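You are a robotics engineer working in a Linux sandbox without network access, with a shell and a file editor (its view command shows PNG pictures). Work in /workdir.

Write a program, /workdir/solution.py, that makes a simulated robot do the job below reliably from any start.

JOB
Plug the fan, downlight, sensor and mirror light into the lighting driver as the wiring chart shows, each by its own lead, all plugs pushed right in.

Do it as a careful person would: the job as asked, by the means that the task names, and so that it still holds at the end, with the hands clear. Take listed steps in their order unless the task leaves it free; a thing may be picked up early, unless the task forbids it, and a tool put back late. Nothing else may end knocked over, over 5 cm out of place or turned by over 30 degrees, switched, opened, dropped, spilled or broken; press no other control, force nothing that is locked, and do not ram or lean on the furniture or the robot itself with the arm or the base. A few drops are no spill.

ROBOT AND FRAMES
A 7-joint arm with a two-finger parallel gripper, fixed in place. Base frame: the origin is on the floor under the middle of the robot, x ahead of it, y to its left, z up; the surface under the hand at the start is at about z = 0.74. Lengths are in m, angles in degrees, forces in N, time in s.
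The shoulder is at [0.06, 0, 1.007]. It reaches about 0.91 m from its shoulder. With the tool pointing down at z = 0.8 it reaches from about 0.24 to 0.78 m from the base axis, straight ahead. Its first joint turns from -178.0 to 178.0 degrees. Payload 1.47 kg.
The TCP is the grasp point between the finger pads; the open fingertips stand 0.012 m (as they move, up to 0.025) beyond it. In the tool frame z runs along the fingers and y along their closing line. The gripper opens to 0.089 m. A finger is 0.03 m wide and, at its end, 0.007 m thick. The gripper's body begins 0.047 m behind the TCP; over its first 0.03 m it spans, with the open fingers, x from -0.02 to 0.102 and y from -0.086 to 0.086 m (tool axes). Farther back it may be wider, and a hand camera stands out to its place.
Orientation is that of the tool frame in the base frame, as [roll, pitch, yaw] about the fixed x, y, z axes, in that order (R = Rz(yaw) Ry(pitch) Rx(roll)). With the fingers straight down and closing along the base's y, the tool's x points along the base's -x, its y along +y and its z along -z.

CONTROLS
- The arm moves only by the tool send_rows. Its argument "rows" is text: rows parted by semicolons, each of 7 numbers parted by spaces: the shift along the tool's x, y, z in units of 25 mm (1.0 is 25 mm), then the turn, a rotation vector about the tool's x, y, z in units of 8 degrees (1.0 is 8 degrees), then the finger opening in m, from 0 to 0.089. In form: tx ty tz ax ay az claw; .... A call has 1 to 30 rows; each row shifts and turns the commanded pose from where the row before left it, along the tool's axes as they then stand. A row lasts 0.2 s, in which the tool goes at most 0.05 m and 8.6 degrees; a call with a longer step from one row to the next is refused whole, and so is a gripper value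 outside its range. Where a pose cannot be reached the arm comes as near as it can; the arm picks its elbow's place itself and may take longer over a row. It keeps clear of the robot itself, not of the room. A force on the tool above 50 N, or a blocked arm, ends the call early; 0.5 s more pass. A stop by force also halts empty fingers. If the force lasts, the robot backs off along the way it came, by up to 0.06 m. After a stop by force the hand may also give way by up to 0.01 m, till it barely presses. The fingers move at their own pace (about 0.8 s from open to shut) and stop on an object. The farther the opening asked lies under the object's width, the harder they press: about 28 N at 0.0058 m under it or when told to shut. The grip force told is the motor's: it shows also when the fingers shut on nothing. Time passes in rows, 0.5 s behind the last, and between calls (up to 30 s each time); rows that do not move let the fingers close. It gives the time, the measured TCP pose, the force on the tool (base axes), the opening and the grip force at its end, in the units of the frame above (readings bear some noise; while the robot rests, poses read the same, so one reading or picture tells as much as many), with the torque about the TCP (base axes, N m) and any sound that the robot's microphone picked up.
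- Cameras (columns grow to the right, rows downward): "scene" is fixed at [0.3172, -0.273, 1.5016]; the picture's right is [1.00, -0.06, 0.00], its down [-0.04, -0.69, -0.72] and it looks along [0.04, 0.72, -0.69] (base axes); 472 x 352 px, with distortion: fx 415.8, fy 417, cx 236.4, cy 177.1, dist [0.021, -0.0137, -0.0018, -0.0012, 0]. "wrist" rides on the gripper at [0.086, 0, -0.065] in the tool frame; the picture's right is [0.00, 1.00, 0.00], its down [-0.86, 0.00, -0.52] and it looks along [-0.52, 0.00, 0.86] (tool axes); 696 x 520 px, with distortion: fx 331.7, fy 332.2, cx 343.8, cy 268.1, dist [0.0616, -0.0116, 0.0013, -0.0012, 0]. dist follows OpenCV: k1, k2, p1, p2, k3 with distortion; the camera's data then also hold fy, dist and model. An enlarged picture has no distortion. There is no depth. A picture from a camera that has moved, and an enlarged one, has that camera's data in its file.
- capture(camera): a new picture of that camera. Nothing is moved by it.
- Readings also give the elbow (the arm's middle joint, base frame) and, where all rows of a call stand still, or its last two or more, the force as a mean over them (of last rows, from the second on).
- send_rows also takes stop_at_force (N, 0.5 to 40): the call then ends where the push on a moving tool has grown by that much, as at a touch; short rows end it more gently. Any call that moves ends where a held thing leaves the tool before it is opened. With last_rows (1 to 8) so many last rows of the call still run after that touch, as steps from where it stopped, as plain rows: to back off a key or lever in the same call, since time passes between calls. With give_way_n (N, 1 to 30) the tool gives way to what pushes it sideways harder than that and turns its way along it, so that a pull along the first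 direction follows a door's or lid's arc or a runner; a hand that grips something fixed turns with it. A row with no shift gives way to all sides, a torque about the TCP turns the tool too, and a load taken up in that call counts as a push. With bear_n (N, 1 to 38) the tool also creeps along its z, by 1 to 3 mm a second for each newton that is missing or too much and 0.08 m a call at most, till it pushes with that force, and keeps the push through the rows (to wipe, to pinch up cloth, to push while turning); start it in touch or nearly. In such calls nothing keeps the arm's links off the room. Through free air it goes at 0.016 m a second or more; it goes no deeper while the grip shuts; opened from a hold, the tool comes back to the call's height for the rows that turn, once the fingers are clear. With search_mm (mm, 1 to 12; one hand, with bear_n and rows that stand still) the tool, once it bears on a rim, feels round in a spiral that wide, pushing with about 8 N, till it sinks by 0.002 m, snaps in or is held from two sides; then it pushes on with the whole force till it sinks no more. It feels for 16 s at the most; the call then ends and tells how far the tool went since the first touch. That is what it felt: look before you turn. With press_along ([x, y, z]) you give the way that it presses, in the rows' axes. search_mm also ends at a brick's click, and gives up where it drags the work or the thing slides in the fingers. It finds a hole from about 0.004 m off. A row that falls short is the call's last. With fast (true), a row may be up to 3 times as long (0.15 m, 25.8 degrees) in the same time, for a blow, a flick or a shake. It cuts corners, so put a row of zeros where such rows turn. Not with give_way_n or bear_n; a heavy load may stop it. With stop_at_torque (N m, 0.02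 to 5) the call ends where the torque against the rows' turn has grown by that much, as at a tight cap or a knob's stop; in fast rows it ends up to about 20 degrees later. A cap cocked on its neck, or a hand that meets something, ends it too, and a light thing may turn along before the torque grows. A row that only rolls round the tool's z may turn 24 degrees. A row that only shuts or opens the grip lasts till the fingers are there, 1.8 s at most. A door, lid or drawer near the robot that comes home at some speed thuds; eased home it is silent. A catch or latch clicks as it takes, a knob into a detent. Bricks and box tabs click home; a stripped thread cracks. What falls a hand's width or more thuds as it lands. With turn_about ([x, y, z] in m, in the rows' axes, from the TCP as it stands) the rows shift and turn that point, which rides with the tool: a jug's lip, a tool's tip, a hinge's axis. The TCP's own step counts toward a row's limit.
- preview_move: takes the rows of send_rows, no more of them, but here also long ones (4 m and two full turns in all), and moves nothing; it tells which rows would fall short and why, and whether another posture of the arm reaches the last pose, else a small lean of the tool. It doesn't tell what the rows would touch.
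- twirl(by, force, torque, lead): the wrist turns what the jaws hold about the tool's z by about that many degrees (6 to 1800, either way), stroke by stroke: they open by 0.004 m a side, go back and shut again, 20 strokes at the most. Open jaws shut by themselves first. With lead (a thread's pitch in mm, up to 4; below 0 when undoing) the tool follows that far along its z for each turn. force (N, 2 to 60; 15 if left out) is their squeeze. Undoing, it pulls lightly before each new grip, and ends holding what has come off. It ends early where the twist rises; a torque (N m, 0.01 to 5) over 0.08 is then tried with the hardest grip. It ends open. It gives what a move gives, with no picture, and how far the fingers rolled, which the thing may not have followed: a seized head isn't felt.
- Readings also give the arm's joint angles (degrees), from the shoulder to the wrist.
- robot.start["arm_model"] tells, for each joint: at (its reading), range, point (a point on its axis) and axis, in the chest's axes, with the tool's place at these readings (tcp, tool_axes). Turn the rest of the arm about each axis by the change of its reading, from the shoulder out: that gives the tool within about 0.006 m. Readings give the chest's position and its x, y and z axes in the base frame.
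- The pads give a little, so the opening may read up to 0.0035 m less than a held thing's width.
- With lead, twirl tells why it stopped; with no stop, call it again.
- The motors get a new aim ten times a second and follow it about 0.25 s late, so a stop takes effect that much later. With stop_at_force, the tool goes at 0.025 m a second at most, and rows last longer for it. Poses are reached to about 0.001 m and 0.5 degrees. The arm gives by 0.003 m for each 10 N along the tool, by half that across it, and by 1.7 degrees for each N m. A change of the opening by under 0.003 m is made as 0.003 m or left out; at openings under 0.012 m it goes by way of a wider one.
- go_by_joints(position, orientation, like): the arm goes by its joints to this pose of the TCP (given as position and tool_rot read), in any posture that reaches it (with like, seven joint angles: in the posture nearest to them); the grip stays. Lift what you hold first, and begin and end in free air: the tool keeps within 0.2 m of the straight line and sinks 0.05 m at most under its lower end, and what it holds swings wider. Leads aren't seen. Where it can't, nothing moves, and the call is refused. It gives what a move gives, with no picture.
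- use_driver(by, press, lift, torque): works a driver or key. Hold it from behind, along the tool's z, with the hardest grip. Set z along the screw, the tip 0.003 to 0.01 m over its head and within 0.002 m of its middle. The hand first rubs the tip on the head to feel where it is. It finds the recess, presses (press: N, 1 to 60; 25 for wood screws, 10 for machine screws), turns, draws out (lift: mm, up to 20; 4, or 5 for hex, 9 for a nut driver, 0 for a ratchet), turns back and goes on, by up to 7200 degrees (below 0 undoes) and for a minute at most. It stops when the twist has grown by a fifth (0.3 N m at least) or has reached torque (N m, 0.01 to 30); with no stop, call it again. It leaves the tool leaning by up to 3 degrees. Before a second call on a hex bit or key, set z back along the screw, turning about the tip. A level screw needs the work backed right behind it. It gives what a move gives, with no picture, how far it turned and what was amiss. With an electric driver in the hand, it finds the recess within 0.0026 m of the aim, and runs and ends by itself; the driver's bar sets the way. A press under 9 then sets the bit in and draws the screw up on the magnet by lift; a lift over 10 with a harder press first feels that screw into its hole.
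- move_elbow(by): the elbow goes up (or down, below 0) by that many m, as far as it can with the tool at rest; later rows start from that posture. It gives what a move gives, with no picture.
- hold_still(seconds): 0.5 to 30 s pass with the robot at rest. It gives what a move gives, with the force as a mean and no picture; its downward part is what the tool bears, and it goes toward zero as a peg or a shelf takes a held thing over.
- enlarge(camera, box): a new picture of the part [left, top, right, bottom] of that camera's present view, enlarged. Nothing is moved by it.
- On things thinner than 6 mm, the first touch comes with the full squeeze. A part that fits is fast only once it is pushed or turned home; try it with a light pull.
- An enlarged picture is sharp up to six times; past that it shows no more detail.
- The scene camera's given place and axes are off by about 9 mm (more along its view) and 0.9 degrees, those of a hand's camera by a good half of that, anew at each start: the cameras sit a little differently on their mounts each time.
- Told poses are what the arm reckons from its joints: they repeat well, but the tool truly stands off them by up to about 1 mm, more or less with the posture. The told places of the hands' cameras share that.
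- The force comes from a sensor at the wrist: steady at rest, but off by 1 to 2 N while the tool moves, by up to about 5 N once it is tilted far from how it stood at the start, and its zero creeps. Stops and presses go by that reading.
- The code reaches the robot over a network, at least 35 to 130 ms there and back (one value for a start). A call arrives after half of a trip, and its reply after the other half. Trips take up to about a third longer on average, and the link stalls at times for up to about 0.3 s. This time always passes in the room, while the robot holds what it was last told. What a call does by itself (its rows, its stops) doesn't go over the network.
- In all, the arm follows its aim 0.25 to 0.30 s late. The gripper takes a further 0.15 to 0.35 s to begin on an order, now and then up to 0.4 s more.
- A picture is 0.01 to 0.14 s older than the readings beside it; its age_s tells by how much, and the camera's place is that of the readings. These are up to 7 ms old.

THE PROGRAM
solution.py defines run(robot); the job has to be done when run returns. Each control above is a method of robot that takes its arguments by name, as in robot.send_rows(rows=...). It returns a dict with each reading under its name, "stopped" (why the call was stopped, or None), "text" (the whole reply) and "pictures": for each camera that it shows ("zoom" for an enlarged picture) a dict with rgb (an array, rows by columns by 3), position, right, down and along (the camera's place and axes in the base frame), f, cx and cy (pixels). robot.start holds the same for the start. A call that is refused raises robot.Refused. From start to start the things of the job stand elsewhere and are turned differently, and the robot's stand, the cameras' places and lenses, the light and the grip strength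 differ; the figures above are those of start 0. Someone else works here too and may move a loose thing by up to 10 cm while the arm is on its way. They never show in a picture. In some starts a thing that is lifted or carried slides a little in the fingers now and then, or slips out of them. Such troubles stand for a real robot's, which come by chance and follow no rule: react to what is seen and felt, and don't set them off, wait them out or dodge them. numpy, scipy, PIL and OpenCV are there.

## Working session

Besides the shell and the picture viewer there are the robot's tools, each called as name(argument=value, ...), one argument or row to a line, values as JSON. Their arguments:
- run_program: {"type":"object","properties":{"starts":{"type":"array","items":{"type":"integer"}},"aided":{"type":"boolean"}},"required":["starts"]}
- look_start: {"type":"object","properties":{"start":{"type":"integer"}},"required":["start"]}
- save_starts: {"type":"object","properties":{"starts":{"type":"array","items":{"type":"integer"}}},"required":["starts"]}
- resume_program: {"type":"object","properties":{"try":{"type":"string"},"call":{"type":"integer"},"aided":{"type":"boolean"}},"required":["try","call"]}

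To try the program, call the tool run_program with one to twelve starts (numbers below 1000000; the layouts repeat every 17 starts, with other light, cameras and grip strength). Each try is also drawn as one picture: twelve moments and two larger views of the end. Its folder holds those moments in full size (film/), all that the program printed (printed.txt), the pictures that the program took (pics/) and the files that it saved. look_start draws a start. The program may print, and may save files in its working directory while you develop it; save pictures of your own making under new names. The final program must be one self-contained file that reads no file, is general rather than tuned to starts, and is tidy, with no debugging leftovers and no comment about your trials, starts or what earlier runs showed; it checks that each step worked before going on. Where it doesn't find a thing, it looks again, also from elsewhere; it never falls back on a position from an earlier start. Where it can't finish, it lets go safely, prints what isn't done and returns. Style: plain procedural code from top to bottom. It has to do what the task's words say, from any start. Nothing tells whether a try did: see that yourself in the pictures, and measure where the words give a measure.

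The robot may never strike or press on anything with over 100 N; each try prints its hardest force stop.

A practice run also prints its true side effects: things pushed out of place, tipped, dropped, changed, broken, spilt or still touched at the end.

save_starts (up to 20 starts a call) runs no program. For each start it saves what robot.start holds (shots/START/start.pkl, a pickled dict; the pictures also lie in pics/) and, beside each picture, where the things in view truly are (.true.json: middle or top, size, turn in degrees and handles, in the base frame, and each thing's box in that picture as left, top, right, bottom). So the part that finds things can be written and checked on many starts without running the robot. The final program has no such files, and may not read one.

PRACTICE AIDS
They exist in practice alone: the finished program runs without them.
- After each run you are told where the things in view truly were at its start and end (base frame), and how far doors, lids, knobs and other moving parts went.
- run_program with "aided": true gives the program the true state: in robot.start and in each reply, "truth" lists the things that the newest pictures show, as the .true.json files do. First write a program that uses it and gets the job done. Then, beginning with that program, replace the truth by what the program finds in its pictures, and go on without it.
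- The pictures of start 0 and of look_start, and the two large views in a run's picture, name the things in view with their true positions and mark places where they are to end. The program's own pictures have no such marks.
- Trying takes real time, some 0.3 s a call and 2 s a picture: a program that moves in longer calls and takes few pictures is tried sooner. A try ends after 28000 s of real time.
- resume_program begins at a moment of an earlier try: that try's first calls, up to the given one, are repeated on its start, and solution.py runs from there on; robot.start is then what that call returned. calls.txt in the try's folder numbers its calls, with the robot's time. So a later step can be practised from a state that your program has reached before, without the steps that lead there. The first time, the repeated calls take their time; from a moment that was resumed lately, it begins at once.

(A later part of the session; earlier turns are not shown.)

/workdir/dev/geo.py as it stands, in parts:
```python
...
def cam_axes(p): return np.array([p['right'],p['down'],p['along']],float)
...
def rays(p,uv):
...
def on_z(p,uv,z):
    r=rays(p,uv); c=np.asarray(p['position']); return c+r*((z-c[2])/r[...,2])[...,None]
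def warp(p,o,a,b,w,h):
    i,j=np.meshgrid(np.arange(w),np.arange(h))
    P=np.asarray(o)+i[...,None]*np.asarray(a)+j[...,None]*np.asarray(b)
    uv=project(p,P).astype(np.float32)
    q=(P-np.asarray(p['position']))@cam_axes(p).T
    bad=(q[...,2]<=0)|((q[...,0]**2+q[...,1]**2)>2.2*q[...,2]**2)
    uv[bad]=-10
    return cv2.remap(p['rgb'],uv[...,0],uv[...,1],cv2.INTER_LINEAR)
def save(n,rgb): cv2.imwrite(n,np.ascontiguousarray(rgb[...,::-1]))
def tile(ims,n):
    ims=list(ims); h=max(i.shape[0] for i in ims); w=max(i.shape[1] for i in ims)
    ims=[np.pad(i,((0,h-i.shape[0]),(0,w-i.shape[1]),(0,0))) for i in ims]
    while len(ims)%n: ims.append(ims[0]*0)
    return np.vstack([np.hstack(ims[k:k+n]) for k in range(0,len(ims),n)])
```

```bash
cd /workdir; cut -c1-420 runs/005_start5/printed.txt | head -n -1; python3 -c "
import sys; sys.path.insert(0,'dev')
from geo import *
L=pickle.load(open('runs/005_start5/log.pkl','rb'))
d=dict(L)
save('view/a.png',cv2.resize(tile([d[f'a{k}'][1]['rgb'] for k in range(10)],4),None,fx=0.7,fy=0.7,interpolation=cv2.INTER_AREA))
"
```

```text
move [0.4 0.3 0.8] -> [0.3999, 0.2994, 0.7996] [-179.8, 0.1, 112.0] None [88.7, 19.1, -47.2, 130.9, 22.8, 38.4, -87.2] 1.5
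move [0.42  0.3   0.775] -> [0.4202, 0.3002, 0.7756] [179.7, -0.1, 112.1] None [82.4, 24.9, -42.2, 127.8, 28.5, 36.3, -92.7] 0.4
move [0.42  0.3   0.755] -> [0.4204, 0.3007, 0.7688] [179.6, -0.1, 112.1] stopped in row 10: the force on the tool changed by as much as was asked; the commanded pose now lies on the row's line, as far along as the tool got [81.6, 25.8, -41.1, 127.8, 29.6, 35.4, -93.3] 2.1
    time_s: 6.8 | position: [0.4204, 0.3007, 0.7688] | tool_rot: [179.6, -0.1, 112.1] | contact_force: [-0.5, -0.1, 1.6] | wrist_torque: [0.0, -0.04, 0.0] | grip_width: 0.0256 | grasp_force: 0.1 | stopped in row 10: the force on the tool changed by as much as was asked; the commanded pose now lies on the row's line, as far along as the tool got
move [0.42 0.3  0.8 ] -> [0.4198, 0.2998, 0.7998] [-179.9, 0.1, 112.1] None [84.2, 21.3, -44.7, 127.6, 23.6, 39.4, -89.3] 1.1
move [0.37695511 0.25198109 0.8       ] -> [0.3771, 0.2526, 0.8] [180.0, 0.0, 112.1] None [90.6, 8.8, -51.1, 141.8, 12.4, 33.3, -82.7] 0.5
move [0.37695511 0.25198109 0.767     ] -> [0.3765, 0.2514, 0.7675] [-179.9, 0.1, 112.0] None [87.3, 15.9, -46.2, 141.8, 23.8, 29.3, -91.0] 0.6
    time_s: 10.3 | position: [0.3765, 0.2514, 0.7675] | tool_rot: [-179.9, 0.1, 112.0] | contact_force: [0.4, -0.3, 0.5] | wrist_torque: [0.06, 0.05, 0.0] | grip_width: 0.0256 | grasp_force: 0.0
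    time_s: 11.8 | position: [0.3761, 0.2517, 0.7673] | tool_rot: [-179.9, 0.1, 112.1] | contact_force: [0.1, -0.1, 0.3] | mean force: [0.08, -0.12, 0.32] | wrist_torque: [0.03, 0.01, 0.0] | grip_width: 0.0141 | grasp_force: 27.9
move [0.37695511 0.25198109 0.82      ] -> [0.377, 0.2522, 0.8201] [-179.8, -0.4, 112.2] None [92.9, 4.2, -54.3, 141.3, 6.5, 36.5, -78.7] 2.2
    time_s: 13.6 | position: [0.377, 0.2522, 0.8201] | tool_rot: [-179.8, -0.4, 112.2] | contact_force: [-0.1, -0.3, 0.1] | wrist_torque: [0.05, -0.02, -0.01] | grip_width: 0.0141 | grasp_force: 28.0
move [0.4646 0.1135 0.816 ] -> [0.4649, 0.1135, 0.8169] [-179.9, 0.2, -179.9] None [70.7, 9.2, -54.5, 138.3, 12.3, 36.8, -173.5] 3.3
    time_s: 16.4 | position: [0.4649, 0.1135, 0.8169] | tool_rot: [-179.9, 0.2, -179.9] | contact_force: [-0.3, -0.1, -0.1] | wrist_torque: [0.03, -0.05, 0.0] | grip_width: 0.0141 | grasp_force: 28.0
move [0.4826 0.1135 0.796 ] -> [0.4833, 0.1133, 0.7964] [-179.9, 0.2, 179.9] None [51.3, 13.6, -35.7, 135.1, 13.8, 34.4, -175.0] 1.9
    time_s: 17.6 | position: [0.4833, 0.1133, 0.7964] | tool_rot: [-179.9, 0.2, 179.9] | contact_force: [0.2, -0.3, 0.4] | wrist_torque: [0.06, 0.01, 0.0] | grip_width: 0.0141 | grasp_force: 28.4
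move [0.5066 0.1135 0.796 ] -> [0.4934, 0.1129, 0.7963] [179.8, -0.2, -180.0] stopped in row 12: the force on the tool changed by as much as was asked; the commanded pose now lies on the row's line, as far along as the tool got [47.3, 14.9, -32.4, 132.7, 14.0, 35.6, -175.7] 3.6
    time_s: 20.8 | position: [0.4934, 0.1129, 0.7963] | tool_rot: [179.8, -0.2, -180.0] | contact_force: [-0.2, -0.2, 0.0] | wrist_torque: [0.02, -0.02, 0.0] | grip_width: 0.0141 | grasp_force: 27.8 | stopped in row 12: the force on the tool changed by as much as was asked; the commanded pose now lies on the row's line, as far along as the tool got
    time_s: 24.5 | position: [0.5037, 0.1132, 0.7973] | tool_rot: [-179.5, -3.2, 179.9] | contact_force: [-1.0, -0.2, 0.7] | mean force: [-9.55, -0.84, 3.24] | wrist_torque: [0.03, -0.07, 0.01] | grip_width: 0.0141 | grasp_force: 28.0 | the tool went since the first touch: [0.0089, 0.0001, 0.0009] | heard: snap | stopped in row 3: it sank and bears again, or is held from two sides; the commanded pose is now the measu
    time_s: 25.7 | position: [0.5037, 0.1132, 0.7973] | tool_rot: [-179.5, -3.2, 179.9] | contact_force: [-0.2, -0.2, 0.3] | mean force: [-0.35, -0.13, 0.29] | wrist_torque: [0.03, -0.04, 0.0] | grip_width: 0.0239 | grasp_force: 0.1
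move [0.5037 0.1132 0.8573] -> [0.5036, 0.113, 0.8567] [179.8, -0.2, 179.9] None [44.1, 7.7, -30.3, 128.5, 5.8, 45.2, -170.0] 0.8
    time_s: 27.6 | position: [0.5036, 0.113, 0.8567] | tool_rot: [179.8, -0.2, 179.9] | contact_force: [-0.2, -0.2, 0.3] | wrist_torque: [0.04, -0.03, 0.01] | grip_width: 0.0239 | grasp_force: 0.2
```

View /workdir/view/a.png

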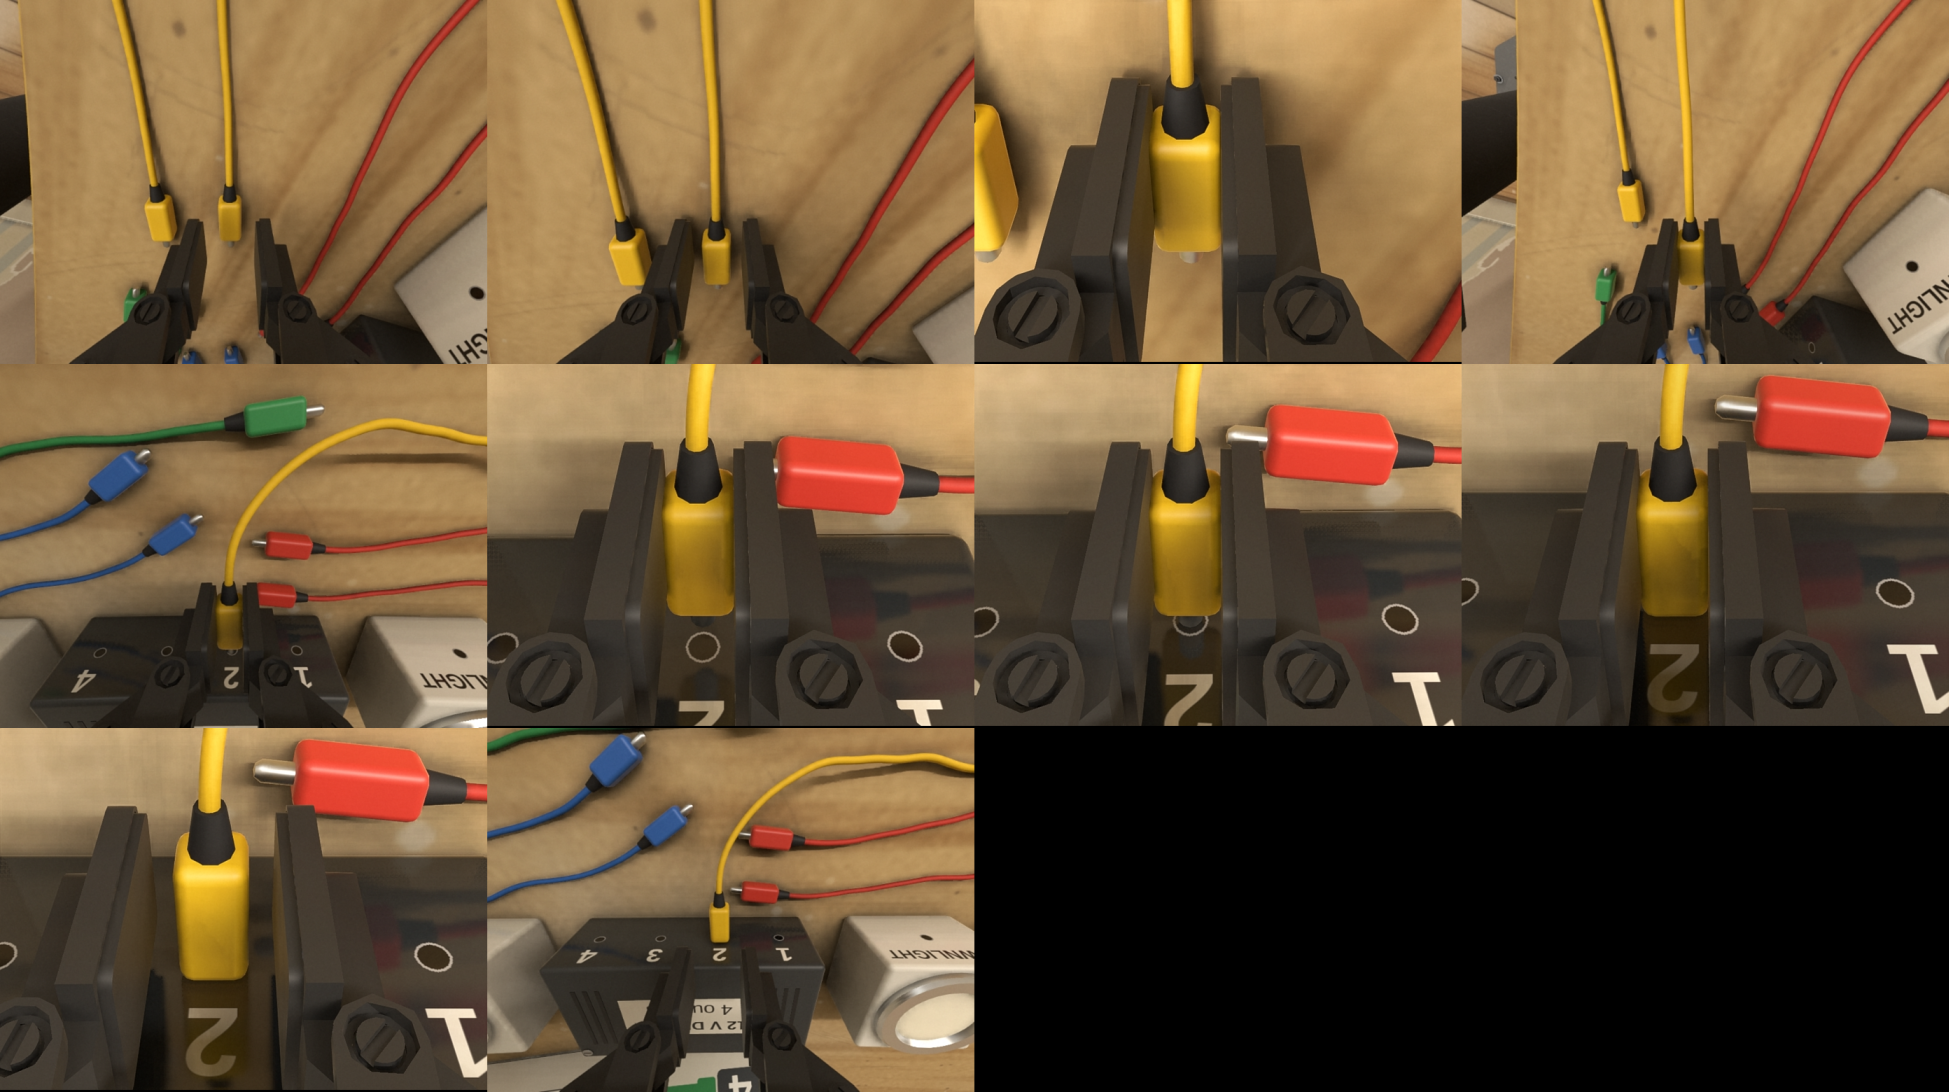

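```bash
cd /workdir; ls runs/005_start5/film; grep -o "heard.*" runs/005_start5/printed.txt; python3 -c "
import sys,glob; sys.path.insert(0,'dev')
from geo import *
f=sorted(glob.glob('runs/005_start5/film/*'))
save('view/a.png',tile([cv2.imread(x)[...,::-1] for x in f[5:11]],3))
"
```

```text
00_0s.png
01_0s.png
02_7s.png
03_7s.png
04_12s.png
05_12s.png
06_18s.png
07_18s.png
08_24s.png
09_24s.png
10_28s.png
11_28s.png
heard: snap | stopped in row 3: it sank and bears again, or is held from two sides; the commanded pose is now the measured one
```

View /workdir/view/a.png

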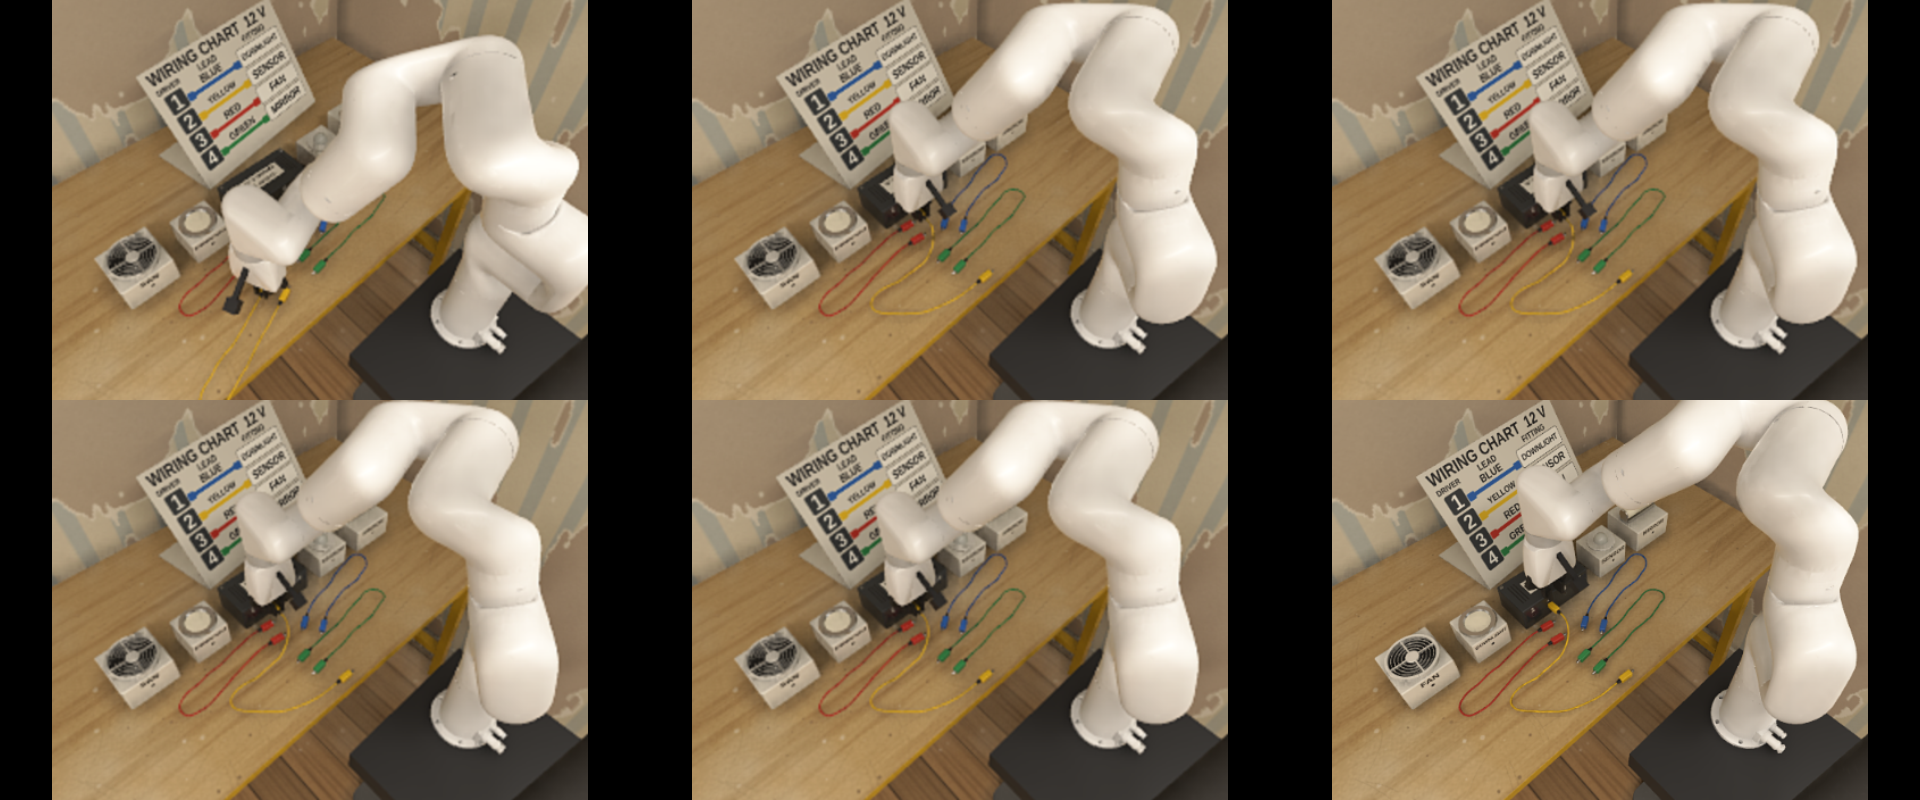

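```bash
cd /workdir; python3 -c "
import sys; sys.path.insert(0,'dev')
from geo import *
from scipy.spatial.transform import Rotation as Rot
x=pickle.load(open('dev/x5.pkl','rb'))
def fix(p):
    p=dict(p); A=cam_axes(p); A2=Rot.from_rotvec(x[3:6]).as_matrix()@A
    p['position']=p['position']+x[:3]@A; p['right'],p['down'],p['along']=A2; return p
L=dict(pickle.load(open('runs/003_start5/log.pkl','rb')))
p=fix(L['cap']['pictures']['wrist'])
im=warp(p,[0.5246+0.15,0.0905+0.4,0.804],[0,-0.0005,0],[-0.0005,0,0],1600,400).copy()
for i in range(0,1600,20):
    for j in range(0,400,20): cv2.circle(im,(i,j),2 if i%100==0 and j%100==0 else 0,(255,0,255),-1)
save('view/a.png',im)
def tri(obs):
    A=np.zeros((3,3)); b=np.zeros(3)
    for p,uv in obs:
        r=rays(p,np.array(uv,float)); M=np.eye(3)-np.outer(r,r); A+=M; b+=M@p['position']
    return np.linalg.solve(A,b)
L4=dict(pickle.load(open('runs/004_start5/log.pkl','rb'))); v=lambda k:fix(L4[k][1])
print('fan hub',tri([(v('v3'),(361,991-520)),(v('v4'),(1248-696,873-520)),(p,(659,299))]))
print('down centre',tri([(v('v2'),(1767-1392,461)),(v('v4'),(1036-696,930-520)),(p,(526,288))]))
print('tube end',tri([(v('v6'),(378,1530-1040)),(p,(99,307))]))
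print('dome top',tri([(v('v7'),(1046-696,1539-1040)),(p,(190,290))]))
print('edge',on_z(v('p0'),[[20,2],[680,10]],0.74))
"
```

```text
fan hub [0.58414085 0.41545797 0.81594111]
down centre [0.56904198 0.27354343 0.81477983]
tube end [ 0.57682689 -0.17689798  0.83589092]
dome top [ 0.56144773 -0.08690054  0.83172447]
edge [[0.25977079 0.04222531 0.74      ]
 [0.26147699 0.2338569  0.74      ]]
```

View /workdir/view/a.png

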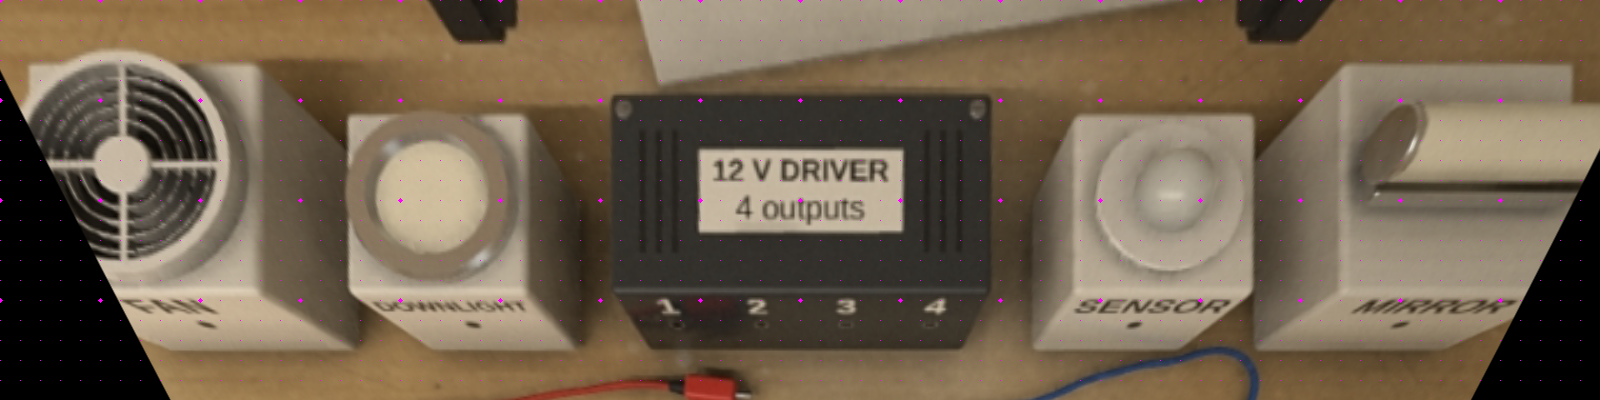

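save_starts(
  starts=[17,18,19,20,21,22,23,24,25,26,27,28,29,30,31,32,33],
)

```text
shots/17: start.pkl, pics/000_scene.true.json, pics/000_wrist.true.json
shots/18: start.pkl, pics/000_scene.true.json, pics/000_wrist.true.json
shots/19: start.pkl, pics/000_scene.true.json, pics/000_wrist.true.json
shots/20: start.pkl, pics/000_scene.true.json, pics/000_wrist.true.json
shots/21: start.pkl, pics/000_scene.true.json, pics/000_wrist.true.json
shots/22: start.pkl, pics/000_scene.true.json, pics/000_wrist.true.json
shots/23: start.pkl, pics/000_scene.true.json, pics/000_wrist.true.json
shots/24: start.pkl, pics/000_scene.true.json, pics/000_wrist.true.json
shots/25: start.pkl, pics/000_scene.true.json, pics/000_wrist.true.json
shots/26: start.pkl, pics/000_scene.true.json, pics/000_wrist.true.json
shots/27: start.pkl, pics/000_scene.true.json, pics/000_wrist.true.json
shots/28: start.pkl, pics/000_scene.true.json, pics/000_wrist.true.json
shots/29: start.pkl, pics/000_scene.true.json, pics/000_wrist.true.json
shots/30: start.pkl, pics/000_scene.true.json, pics/000_wrist.true.json
shots/31: start.pkl, pics/000_scene.true.json, pics/000_wrist.true.json
shots/32: start.pkl, pics/000_scene.true.json, pics/000_wrist.true.json
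shots/33: start.pkl, pics/000_scene.true.json, pics/000_wrist.true.json
```

```bash
mkdir -p /workdir/src; cd /workdir; cat > src/10_camera.py <<'EOF'
# ---------------------------------------------------------------- camera geometry

def unit(v):
    v = np.asarray(v, float)
    return v / np.maximum(np.linalg.norm(v, axis=-1, keepdims=True), 1e-12)


def level(heading):
    """The level unit vector of a heading in degrees."""
    return np.array([np.cos(np.radians(heading)), np.sin(np.radians(heading)), 0.0])


def bearing(v):
    return float(np.degrees(np.arctan2(v[1], v[0])))


def wrap(angle):
    return (angle + 180.0) % 360.0 - 180.0


def as_view(picture, frame, mount):
    """A picture with its camera put into the given frame and corrected by the mount's error."""
    origin, basis = frame
    axes = np.array([picture["right"], picture["down"], picture["along"]], float)
    left, _, right = np.linalg.svd(axes)
    axes = left @ right @ basis
    eye = (np.asarray(picture["position"], float) - origin) @ basis + mount[:3] @ axes
    return {"told": picture, "rgb": np.asarray(picture["rgb"])[..., :3], "eye": eye,
            "axes": Rotation.from_rotvec(mount[3:]).as_matrix() @ axes,
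            "focus": np.array([picture["f"], picture.get("fy", picture["f"])], float),
            "centre": np.array([picture["cx"], picture["cy"]], float),
            "dist": np.asarray(picture.get("dist", np.zeros(5)), float)}


def distort(xy, dist):
    k1, k2, p1, p2, k3 = dist
    x, y = xy[..., 0], xy[..., 1]
    r2 = x * x + y * y
    gain = 1 + r2 * (k1 + r2 * (k2 + r2 * k3))
    return np.stack([x * gain + 2 * p1 * x * y + p2 * (r2 + 2 * x * x),
                     y * gain + 2 * p2 * x * y + p1 * (r2 + 2 * y * y)], -1)


def project(view, points):
    """The pixels of points; those behind or far beside the camera land outside the picture."""
    local = (np.asarray(points, float) - view["eye"]) @ view["axes"].T
    xy = local[..., :2] / np.maximum(local[..., 2:], 1e-6)
    far = (xy ** 2).sum(-1, keepdims=True) > 2.5
    return np.where(far, -1000.0, distort(np.where(far, 0.0, xy), view["dist"]) * view["focus"] + view["centre"])


def rays(view, pixels):
    seen = (np.asarray(pixels, float) - view["centre"]) / view["focus"]
    xy = seen
    for _ in range(8):
        xy = xy + seen - distort(xy, view["dist"])
    return unit(np.concatenate([xy, np.ones_like(xy[..., :1])], -1) @ view["axes"])


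def on_plane(view, pixels, axis, value):
    """Where the pixels' rays meet the plane on which the given coordinate has the given value."""
    ray = rays(view, pixels)
    return view["eye"] + ray * ((value - view["eye"][axis]) / ray[..., axis])[..., None]


def grid(corner, across, down, columns, rows):
    """The points of a flat grid, as an array of rows by columns by 3."""
    i, j = np.meshgrid(np.arange(columns), np.arange(rows))
    return np.asarray(corner, float) + i[..., None] * np.asarray(across) + j[..., None] * np.asarray(down)


def sample(view, image, points):
    """The image's values at the points, and which of the points are in the picture."""
    uv = project(view, points).astype(np.float32)
    height, width = image.shape[:2]
    inside = (uv[..., 0] >= 0) & (uv[..., 1] >= 0) & (uv[..., 0] <= width - 1) & (uv[..., 1] <= height - 1)
    if image.ndim == 3:
        return cv2.remap(image, uv[..., 0], uv[..., 1], cv2.INTER_LINEAR), inside
    return ndimage.map_coordinates(image, [uv[..., 1], uv[..., 0]], np.float32, order=1), inside


def grey(view):
    return view["rgb"].astype(np.float32).mean(2)


def disc(diameter):
    size = max(1, int(round(diameter))) | 1
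    return cv2.getStructuringElement(cv2.MORPH_ELLIPSE, (size, size))


EOF
cat > dev/t_driver.py <<'EOF'
import sys; sys.path.insert(0,'dev')
import geo, pickle, time, numpy as np, cv2
from scipy import ndimage
from scipy.spatial.transform import Rotation
exec(open('src/10_camera.py').read())
BOX_HEIGHT=0.07; TABLE_Z=0.74; DRIVER_TOP=(0.095,0.185); DRIVER_LABEL=(0.041,0.100); SHOULDER=np.array([0.06,0,1.007])
def find_driver(view):
    """The middle and heading of the driver's front, from its black top with the white label."""
    step = 0.004
    points = grid([-0.9, -0.9, TABLE_Z + BOX_HEIGHT], [0, step, 0], [step, 0, 0], 450, 450)
    top, inside = sample(view, np.log(cv2.GaussianBlur(grey(view), (0, 0), 0.7) + 8), points)
    offsets = grid([-30 * step, -30 * step, 0], [0, step, 0], [step, 0, 0], 61, 61)
    inside = inside.astype(np.float32)
    best = (0.0, None, None)
    for heading in np.arange(0, 180, 3):
        deep, wide = np.abs(offsets @ level(heading)), np.abs(offsets @ level(heading + 90))
        lid = (deep < DRIVER_TOP[0] / 2 - step) & (wide < DRIVER_TOP[1] / 2 - step)
        label = (deep < DRIVER_LABEL[0] / 2) & (wide < DRIVER_LABEL[1] / 2)
        weight = (lid / lid.sum()).astype(np.float32)
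        shape = (weight * (label - label[lid].mean()) / label[lid].std()).astype(np.float32)
        mean = cv2.filter2D(top, -1, weight)
        spread = np.sqrt(np.maximum(cv2.filter2D(top * top, -1, weight) - mean ** 2, 0.2 ** 2))
        score = cv2.filter2D(top, -1, shape) / spread * (cv2.filter2D(inside, -1, weight) > 0.999)
        at = np.unravel_index(score.argmax(), score.shape)
        if score[at] > best[0]:
            best = (score[at], points[at], heading)
    return best
frame=(np.zeros(3),np.eye(3))
for i in range(34):
    s=pickle.load(open(f'shots/{i}/start.pkl','rb')); o=f'{i:2d} '
    for c in ('scene','wrist'):
        t=time.time(); b=find_driver(as_view(s['pictures'][c],frame,np.zeros(6))); o+=f'{b[0]:.2f} {b[1][:2].round(3)} {b[2]} | '
    print(o,round(time.time()-t,1),s['position'],s['pictures']['wrist']['f'])
EOF
python3 dev/t_driver.py
```

```text
 0 0.95 [0.464 0.504] 45 | 0.90 [0.444 0.508] 45 |  3.1 [0.197, 0.3844, 1.0045] 331.7
 1 0.95 [0.444 0.516] 45 | 0.95 [0.444 0.504] 45 |  2.5 [0.3292, 0.3791, 1.0303] 331.7
 2 0.93 [0.364 0.528] 45 | 0.96 [0.34  0.528] 45 |  2.8 [-0.1322, 0.4436, 1.0896] 331.7
 3 0.94 [0.424 0.436] 45 | 0.94 [0.444 0.432] 45 |  2.5 [0.3577, 0.2526, 1.1065] 331.7
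 4 0.95 [0.452 0.592] 45 | 0.58 [0.744 0.352] 51 |  2.6 [0.4141, 0.2079, 1.031] 331.7
 5 0.96 [0.576 0.088] 0 | 0.97 [0.576 0.084] 0 |  3.1 [0.3905, 0.0304, 1.0629] 331.7
 6 0.94 [0.472 0.548] 45 | 0.94 [0.468 0.536] 45 |  3.4 [0.1452, 0.4437, 1.033] 331.7
 7 0.92 [0.492 0.564] 45 | 0.56 [0.548 0.428] 45 |  3.5 [0.3709, 0.1254, 1.0819] 331.7
 8 0.94 [0.476 0.476] 45 | 0.93 [0.484 0.472] 45 |  2.7 [0.0666, 0.3532, 1.0519] 331.7
 9 0.95 [0.408 0.556] 45 | 0.94 [0.404 0.544] 45 |  2.8 [-0.0641, 0.4702, 1.1116] 331.7
10 0.94 [0.4   0.452] 45 | 0.95 [0.408 0.468] 45 |  2.9 [0.2214, 0.4311, 1.1075] 331.7
11 0.93 [0.448 0.452] 45 | 0.95 [0.444 0.432] 45 |  2.9 [0.0094, 0.4655, 1.0594] 331.7
12 0.93 [0.468 0.42 ] 45 | 0.72 [0.732 0.2  ] 42 |  3.4 [0.4383, 0.2095, 1.0297] 331.7
13 0.93 [0.532 0.524] 45 | 0.53 [0.648 0.38 ] 45 |  3.6 [0.3909, 0.0246, 1.0938] 331.7
14 0.95 [0.452 0.496] 45 | 0.95 [0.452 0.508] 45 |  2.9 [0.284, 0.3347, 1.0802] 331.7
15 0.94 [0.408 0.524] 45 | 0.79 [0.72  0.276] 42 |  2.8 [0.248, 0.3158, 1.0278] 331.7
16 0.96 [0.564 0.092] 0 | 0.94 [0.58  0.092] 0 |  2.9 [0.4428, 0.2993, 1.0485] 331.7
17 0.92 [0.44  0.496] 45 | 0.95 [0.452 0.508] 45 |  2.9 [0.2694, 0.4174, 1.007] 331.7
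18 0.94 [0.432 0.52 ] 45 | 0.85 [0.44 0.5 ] 42 |  2.8 [0.2558, 0.2998, 1.06] 331.7
19 0.95 [0.336 0.544] 45 | 0.93 [0.344 0.54 ] 45 |  2.8 [0.1477, 0.3598, 1.1063] 331.7
20 0.94 [0.448 0.424] 45 | 0.95 [0.448 0.436] 45 |  2.4 [0.3602, 0.2908, 1.0941] 331.7
21 0.94 [0.412 0.58 ] 45 | 0.95 [0.448 0.568] 45 |  2.4 [0.3533, 0.3272, 1.101] 331.7
22 0.95 [0.568 0.108] 0 | 0.61 [0.568 0.088] 3 |  2.3 [0.3602, 0.3026, 1.0156] 331.7
23 0.90 [0.528 0.548] 45 | 0.54 [0.816 0.3  ] 108 |  2.3 [0.3676, 0.1345, 1.0169] 331.7
24 0.93 [0.46  0.576] 45 | 0.55 [0.684 0.404] 129 |  2.2 [0.3712, 0.1247, 1.1052] 331.7
25 0.96 [0.484 0.464] 45 | 0.95 [0.484 0.472] 45 |  2.1 [0.2016, 0.4153, 1.1018] 331.7
26 0.94 [0.408 0.552] 45 | 0.58 [0.608 0.28 ] 36 |  2.1 [0.4223, 0.0909, 1.067] 331.7
27 0.92 [0.432 0.468] 45 | 0.94 [0.408 0.468] 45 |  2.1 [0.3883, 0.3668, 1.1026] 331.7
28 0.94 [0.46  0.432] 45 | 0.72 [0.716 0.22 ] 45 |  2.0 [0.3574, 0.1222, 1.1137] 331.7
29 0.94 [0.448 0.46 ] 45 | 0.55 [0.532 0.272] 45 |  2.1 [0.3913, 0.0072, 1.0555] 331.7
30 0.91 [0.548 0.48 ] 45 | 0.58 [0.712 0.212] 93 |  2.1 [0.4561, 0.0774, 1.049] 331.7
31 0.94 [0.44  0.512] 45 | 0.55 [0.544 0.364] 45 |  2.1 [0.3818, 0.0856, 1.0666] 331.7
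32 0.94 [0.436 0.5  ] 45 | 0.72 [0.72  0.276] 42 |  2.1 [0.456, 0.2679, 1.0134] 331.7
33 0.96 [0.596 0.08 ] 0 | 0.69 [ 0.608 -0.236] 0 |  2.2 [0.4601, -0.2467, 1.0291] 331.7
```

```bash
cd /workdir; python3 -c "
import sys; sys.path.insert(0,'dev')
from geo import *
save('view/a.png',cv2.resize(tile([cv2.imread(f'shots/{i}/pics/000_scene.png')[...,::-1] for i in range(17,33)],4),None,fx=0.85,fy=0.85,interpolation=cv2.INTER_AREA))
for i in (0,17,4,21,16,33):
    print(i,[t['centre'][:2] for t in json.load(open(f'shots/{i}/pics/000_scene.true.json'))['things'] if 'plug' in t['name']])
"
```

```text
0 [[0.434, 0.294], [0.454, 0.333], [0.24, 0.332], [0.282, 0.347], [0.328, 0.456], [0.362, 0.483], [0.382, 0.202], [0.411, 0.235]]
17 [[0.434, 0.294], [0.454, 0.333], [0.24, 0.332], [0.282, 0.347], [0.328, 0.456], [0.362, 0.483], [0.382, 0.202], [0.411, 0.235]]
4 [[0.496, 0.387], [0.525, 0.419], [0.22, 0.441], [0.258, 0.459], [0.302, 0.48], [0.32, 0.52], [0.437, 0.325], [0.465, 0.359]]
21 [[0.496, 0.387], [0.525, 0.419], [0.22, 0.441], [0.258, 0.459], [0.302, 0.48], [0.32, 0.52], [0.437, 0.325], [0.465, 0.359]]
16 [[0.473, 0.015], [0.514, 0.003], [0.388, 0.093], [0.431, 0.086], [0.441, 0.184], [0.481, 0.202], [0.312, -0.032], [0.348, -0.004]]
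33 [[0.473, 0.015], [0.514, 0.003], [0.388, 0.092], [0.431, 0.086], [0.441, 0.184], [0.481, 0.202], [0.312, -0.032], [0.348, -0.004]]
```

View /workdir/view/a.png

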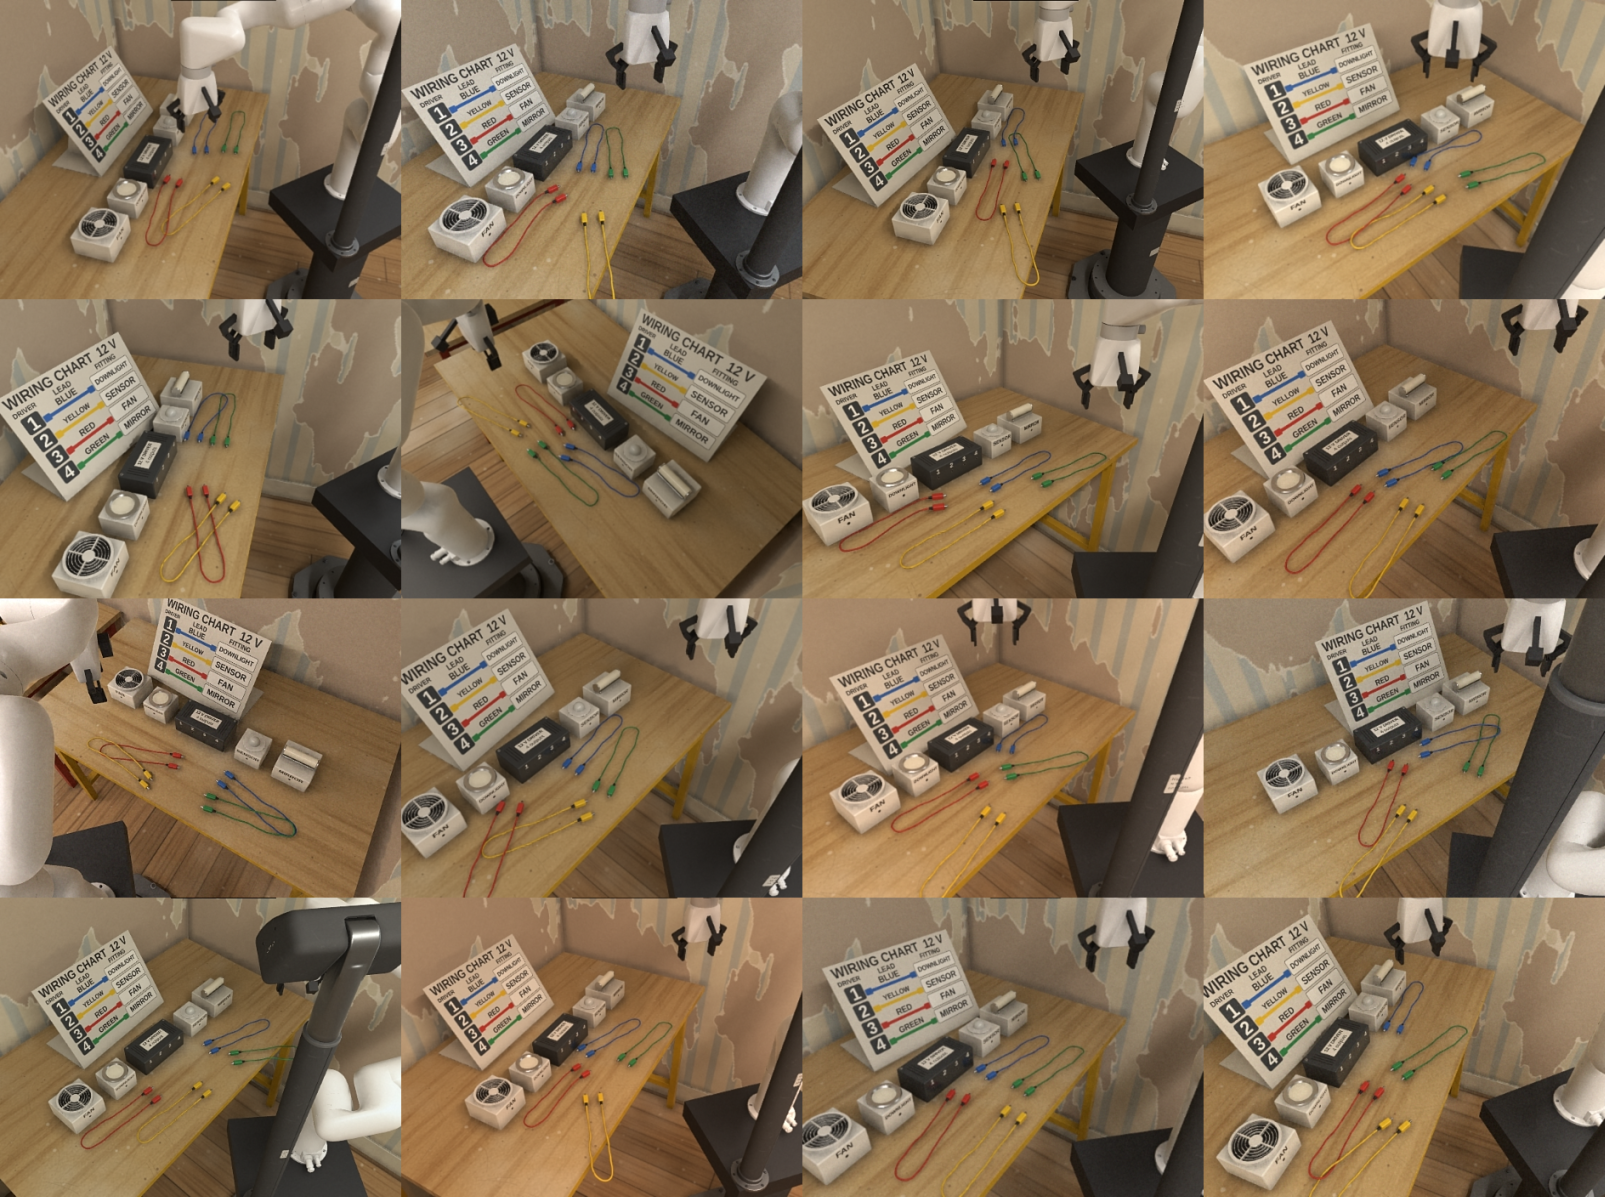

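```bash
cd /workdir; cat > src/00_head.py <<'EOF'
"""Wire four fittings to the lighting driver, each by the lead that the wiring chart names.

Most of the work is done in the row's frame: its origin is on the table under the middle of the driver's
front, x points into the sockets, y to the left along the row of boxes, and z up. A plug is held from
above with its pin along the tool's -x, so that the hand camera looks over it at the socket.
"""
import itertools

import cv2
import numpy as np
from scipy import ndimage
from scipy.optimize import least_squares, linear_sum_assignment
from scipy.spatial.transform import Rotation

# The robot and the parts (m).
TABLE_Z = 0.74
SHOULDER = np.array([0.06, 0.0, 1.007])
WIDE_OPEN = 0.089
FINGERTIP = 0.025                       # beyond the TCP, with the fingers nearly shut
BOX_HEIGHT = 0.070
SOCKET_HEIGHT = 0.036
DRIVER_TOP = (0.095, 0.185)
DRIVER_LABEL = (0.041, 0.100)
PLUG_HALF = np.array([0.015, 0.007, 0.007])
PLUG_ROUNDING = 0.003
PIN_LENGTH = 0.010
CABLE_WIDTH = 0.004

# The leads' colours: log(red / green) and log(blue / green), less those of the table.
COLOURS = {"blue": (-0.63, 0.85), "yellow": (0.03, -0.92), "red": (0.87, 0.14), "green": (-0.85, -0.17)}

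BASE_FRAME = (np.zeros(3), np.eye(3))
FINGERS_DOWN = np.diag([-1.0, 1.0, -1.0])


EOF
cat > src/20_motion.py <<'EOF'
# ---------------------------------------------------------------- moving and looking

def tool_axes(heading, pitch=0.0, roll=0.0):
    """The tool's axes: its -x has that heading, pitch swings the fingers ahead, roll swings them to the left."""
    return Rotation.from_euler("ZXY", [heading, roll, -pitch], degrees=True).as_matrix() @ FINGERS_DOWN


def azimuth(job, point):
    """The heading from the shoulder to a point."""
    origin, basis = job["frame"]
    return bearing(np.asarray(point) - (SHOULDER - origin) @ basis)


def tool_pose(job):
    """The TCP and the tool's heading, pitch and roll. The heading counts the wrist's whole turns."""
    origin, basis = job["frame"]
    reading = job["reading"]
    position = (np.array(reading["position"], float) - origin) @ basis
    axes = basis.T @ Rotation.from_euler("xyz", reading["tool_rot"], degrees=True).as_matrix()
    heading, roll, pitch = Rotation.from_matrix(axes @ FINGERS_DOWN).as_euler("ZXY", degrees=True)
    by_wrist = azimuth(job, position) - 180.0 - reading["joint angles"][6]
    return position, np.array([by_wrist + wrap(heading - by_wrist), -pitch, roll])


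def send(job, rows, **options):
    text = "; ".join(" ".join(f"{value:.5f}" for value in row) for row in rows)
    job["reading"] = job["robot"].send_rows(rows=text, **options)
    return job["reading"]


def move(job, position, angles=None, step=0.04, **options):
    """Go in a straight line to a position and to a heading, pitch and roll. Tells whether the tool got there."""
    start, start_angles = tool_pose(job)
    shift = np.asarray(position, float) - start
    turn = np.zeros(3) if angles is None else np.asarray(angles, float) - start_angles
    count = int(np.ceil(max(np.linalg.norm(shift) / step, np.abs(turn).sum() / 8.0, 1.0)))
    axes = [tool_axes(*(start_angles + turn * k / count)) for k in range(count + 1)]
    rows = [[*(shift / count @ a / 0.025), *(Rotation.from_matrix(a.T @ b).as_rotvec(degrees=True) / 8.0), job["claw"]]
            for a, b in zip(axes, axes[1:])]
    for first in range(0, count, 30):
        reading = send(job, rows[first:first + 30], **options)
        if reading["stopped"] or "out of reach" in reading["text"]:
            break
    reached, reached_angles = tool_pose(job)
    return (not reading["stopped"] and np.linalg.norm(reached - start - shift) < 0.004
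            and np.abs(reached_angles - start_angles - turn).max() < 3.0)


def set_claw(job, opening):
    """Open or shut the fingers; gives the width that they came to."""
    job["claw"] = opening
    return send(job, [[0, 0, 0, 0, 0, 0, opening]])["grip_width"]


def look(job, camera="wrist", box=None):
    if box is None:
        picture = job["robot"].capture(camera=camera)["pictures"][camera]
    else:
        picture = job["robot"].enlarge(camera=camera, box=[int(v) for v in box])["pictures"]["zoom"]
    return as_view(picture, job["frame"], job["mount"] if camera == "wrist" else np.zeros(6))


def look_from(job, eye, angles):
    """Put the hand camera at that place, with the tool at those angles, and take a picture."""
    move(job, np.asarray(eye, float) - tool_axes(*angles) @ job["eye"], angles)
    return look(job)


EOF
cat > src/30_driver.py <<'EOF'
# ---------------------------------------------------------------- the driver, the fittings and their sockets

def row_frame(origin, heading):
    return np.asarray(origin, float), Rotation.from_euler("z", heading, degrees=True).as_matrix()


def driver_frame(view):
    """The row's frame, roughly, from the driver's black top with its white label; None if that isn't in view."""
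    step = 0.004
    points = grid([-0.9, -0.9, TABLE_Z + BOX_HEIGHT], [0, step, 0], [step, 0, 0], 450, 450)
    top, inside = sample(view, np.log(cv2.GaussianBlur(grey(view), (0, 0), 0.7) + 8), points)
    offsets = grid([-30 * step, -30 * step, 0], [0, step, 0], [step, 0, 0], 61, 61)
    best, frame = 0.86, None
    for heading in np.arange(0, 180, 2.5):
        deep, wide = np.abs(offsets @ level(heading)), np.abs(offsets @ level(heading + 90))
        lid = (deep < DRIVER_TOP[0] / 2 - step) & (wide < DRIVER_TOP[1] / 2 - step)
        label = (deep < DRIVER_LABEL[0] / 2) & (wide < DRIVER_LABEL[1] / 2)
        weight = (lid / lid.sum()).astype(np.float32)
        pattern = (weight * (label - label[lid].mean()) / label[lid].std()).astype(np.float32)
        variance = cv2.filter2D(top * top, -1, weight) - cv2.filter2D(top, -1, weight) ** 2
        score = cv2.filter2D(top, -1, pattern) / np.sqrt(np.maximum(variance, 0.04))
        score[cv2.filter2D(inside.astype(np.float32), -1, weight) < 0.999] = 0
        at = np.unravel_index(score.argmax(), score.shape)
        if score[at] > best:
            ahead = heading if level(heading) @ (points[at] - SHOULDER) > 0 else heading - 180
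            best = score[at]
            frame = row_frame(points[at] - level(ahead) * DRIVER_TOP[0] / 2 - [0, 0, BOX_HEIGHT], ahead)
    return frame


def find_driver(job):
    """Set the row's frame from the first pictures, or else by looking round from above."""
    for picture in job["robot"].start["pictures"].values():
        frame = driver_frame(as_view(picture, BASE_FRAME, np.zeros(6)))
        if frame is not None:
            job["frame"] = frame
            return True
    here = azimuth(job, tool_pose(job)[0])
    for swing in (0, -40, -80, -40, 0, 40, 80):
        eye = SHOULDER + level(here + swing) * 0.32 + [0, 0, 0.17]
        frame = driver_frame(look_from(job, eye, (here + swing - 20, 5, 0))) or driver_frame(look(job, "scene"))
        if frame is not None:
            job["frame"] = frame
            return True
    return False


EOF
cat > dev/run_survey.py <<'EOF'
import pickle
def run(robot):
    pic=robot.start['pictures']['wrist']
    R=Rotation.from_euler('xyz',robot.start['tool_rot'],degrees=True).as_matrix()
    job={'robot':robot,'reading':robot.start,'frame':BASE_FRAME,'mount':np.zeros(6),'claw':WIDE_OPEN,'eye':(np.array(pic['position'])-robot.start['position'])@R}
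    print(find_driver(job)); out={'frame':job['frame'],'views':[]}
    def L(name,eye,ang):
        v=look_from(job,eye,ang); p,a=tool_pose(job); print(name,eye,ang,(v['eye']-eye).round(3),a.round(),job['reading']['joint angles'],job['reading']['stopped'])
        out['views'].append((name,v['told']))
    L('chart',[-0.08,0,0.36],(-10,33,0))
    L('over',[-0.2,0.0,0.34],(-10,-15,0))
    L('s',[-0.09,0.28,0.19],(-55,0,0))
    L('s',[-0.16,0.28,0.14],(10,25,0))
    L('s',[-0.13,0.10,0.18],(35,0,0))
    L('s',[-0.16,0.12,0.14],(0,25,0))
    L('s',[-0.16,-0.02,0.14],(-10,25,0))
    L('s',[-0.09,0.0,0.19],(-65,0,0))
    L('s',[-0.16,-0.15,0.14],(-20,25,0))
    L('s',[-0.16,-0.28,0.14],(-25,25,0))
    L('s',[-0.10,-0.22,0.19],(-70,0,0))
    sc=as_view(robot.start['pictures']['scene'],job['frame'],np.zeros(6))
    P=np.array([-0.1,0,0.2]); h=bearing(P-sc['eye']); az=azimuth(job,P); h=az-90+wrap((h-az+90)*2)/2
    job['claw']=0.024; move(job,P,(h,0,0)); uv=project(sc,P+[0,0,0.04])
    v=look(job,'scene',[uv[0]-65,uv[1]-49,uv[0]+65,uv[1]+49]); out['grip']=(v['told'],job['reading'])
    pickle.dump(out,open('log.pkl','wb'))
EOF
cat src/00* src/10* src/20* src/30* dev/run_survey.py > solution.py
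```

```text
(no output)
```

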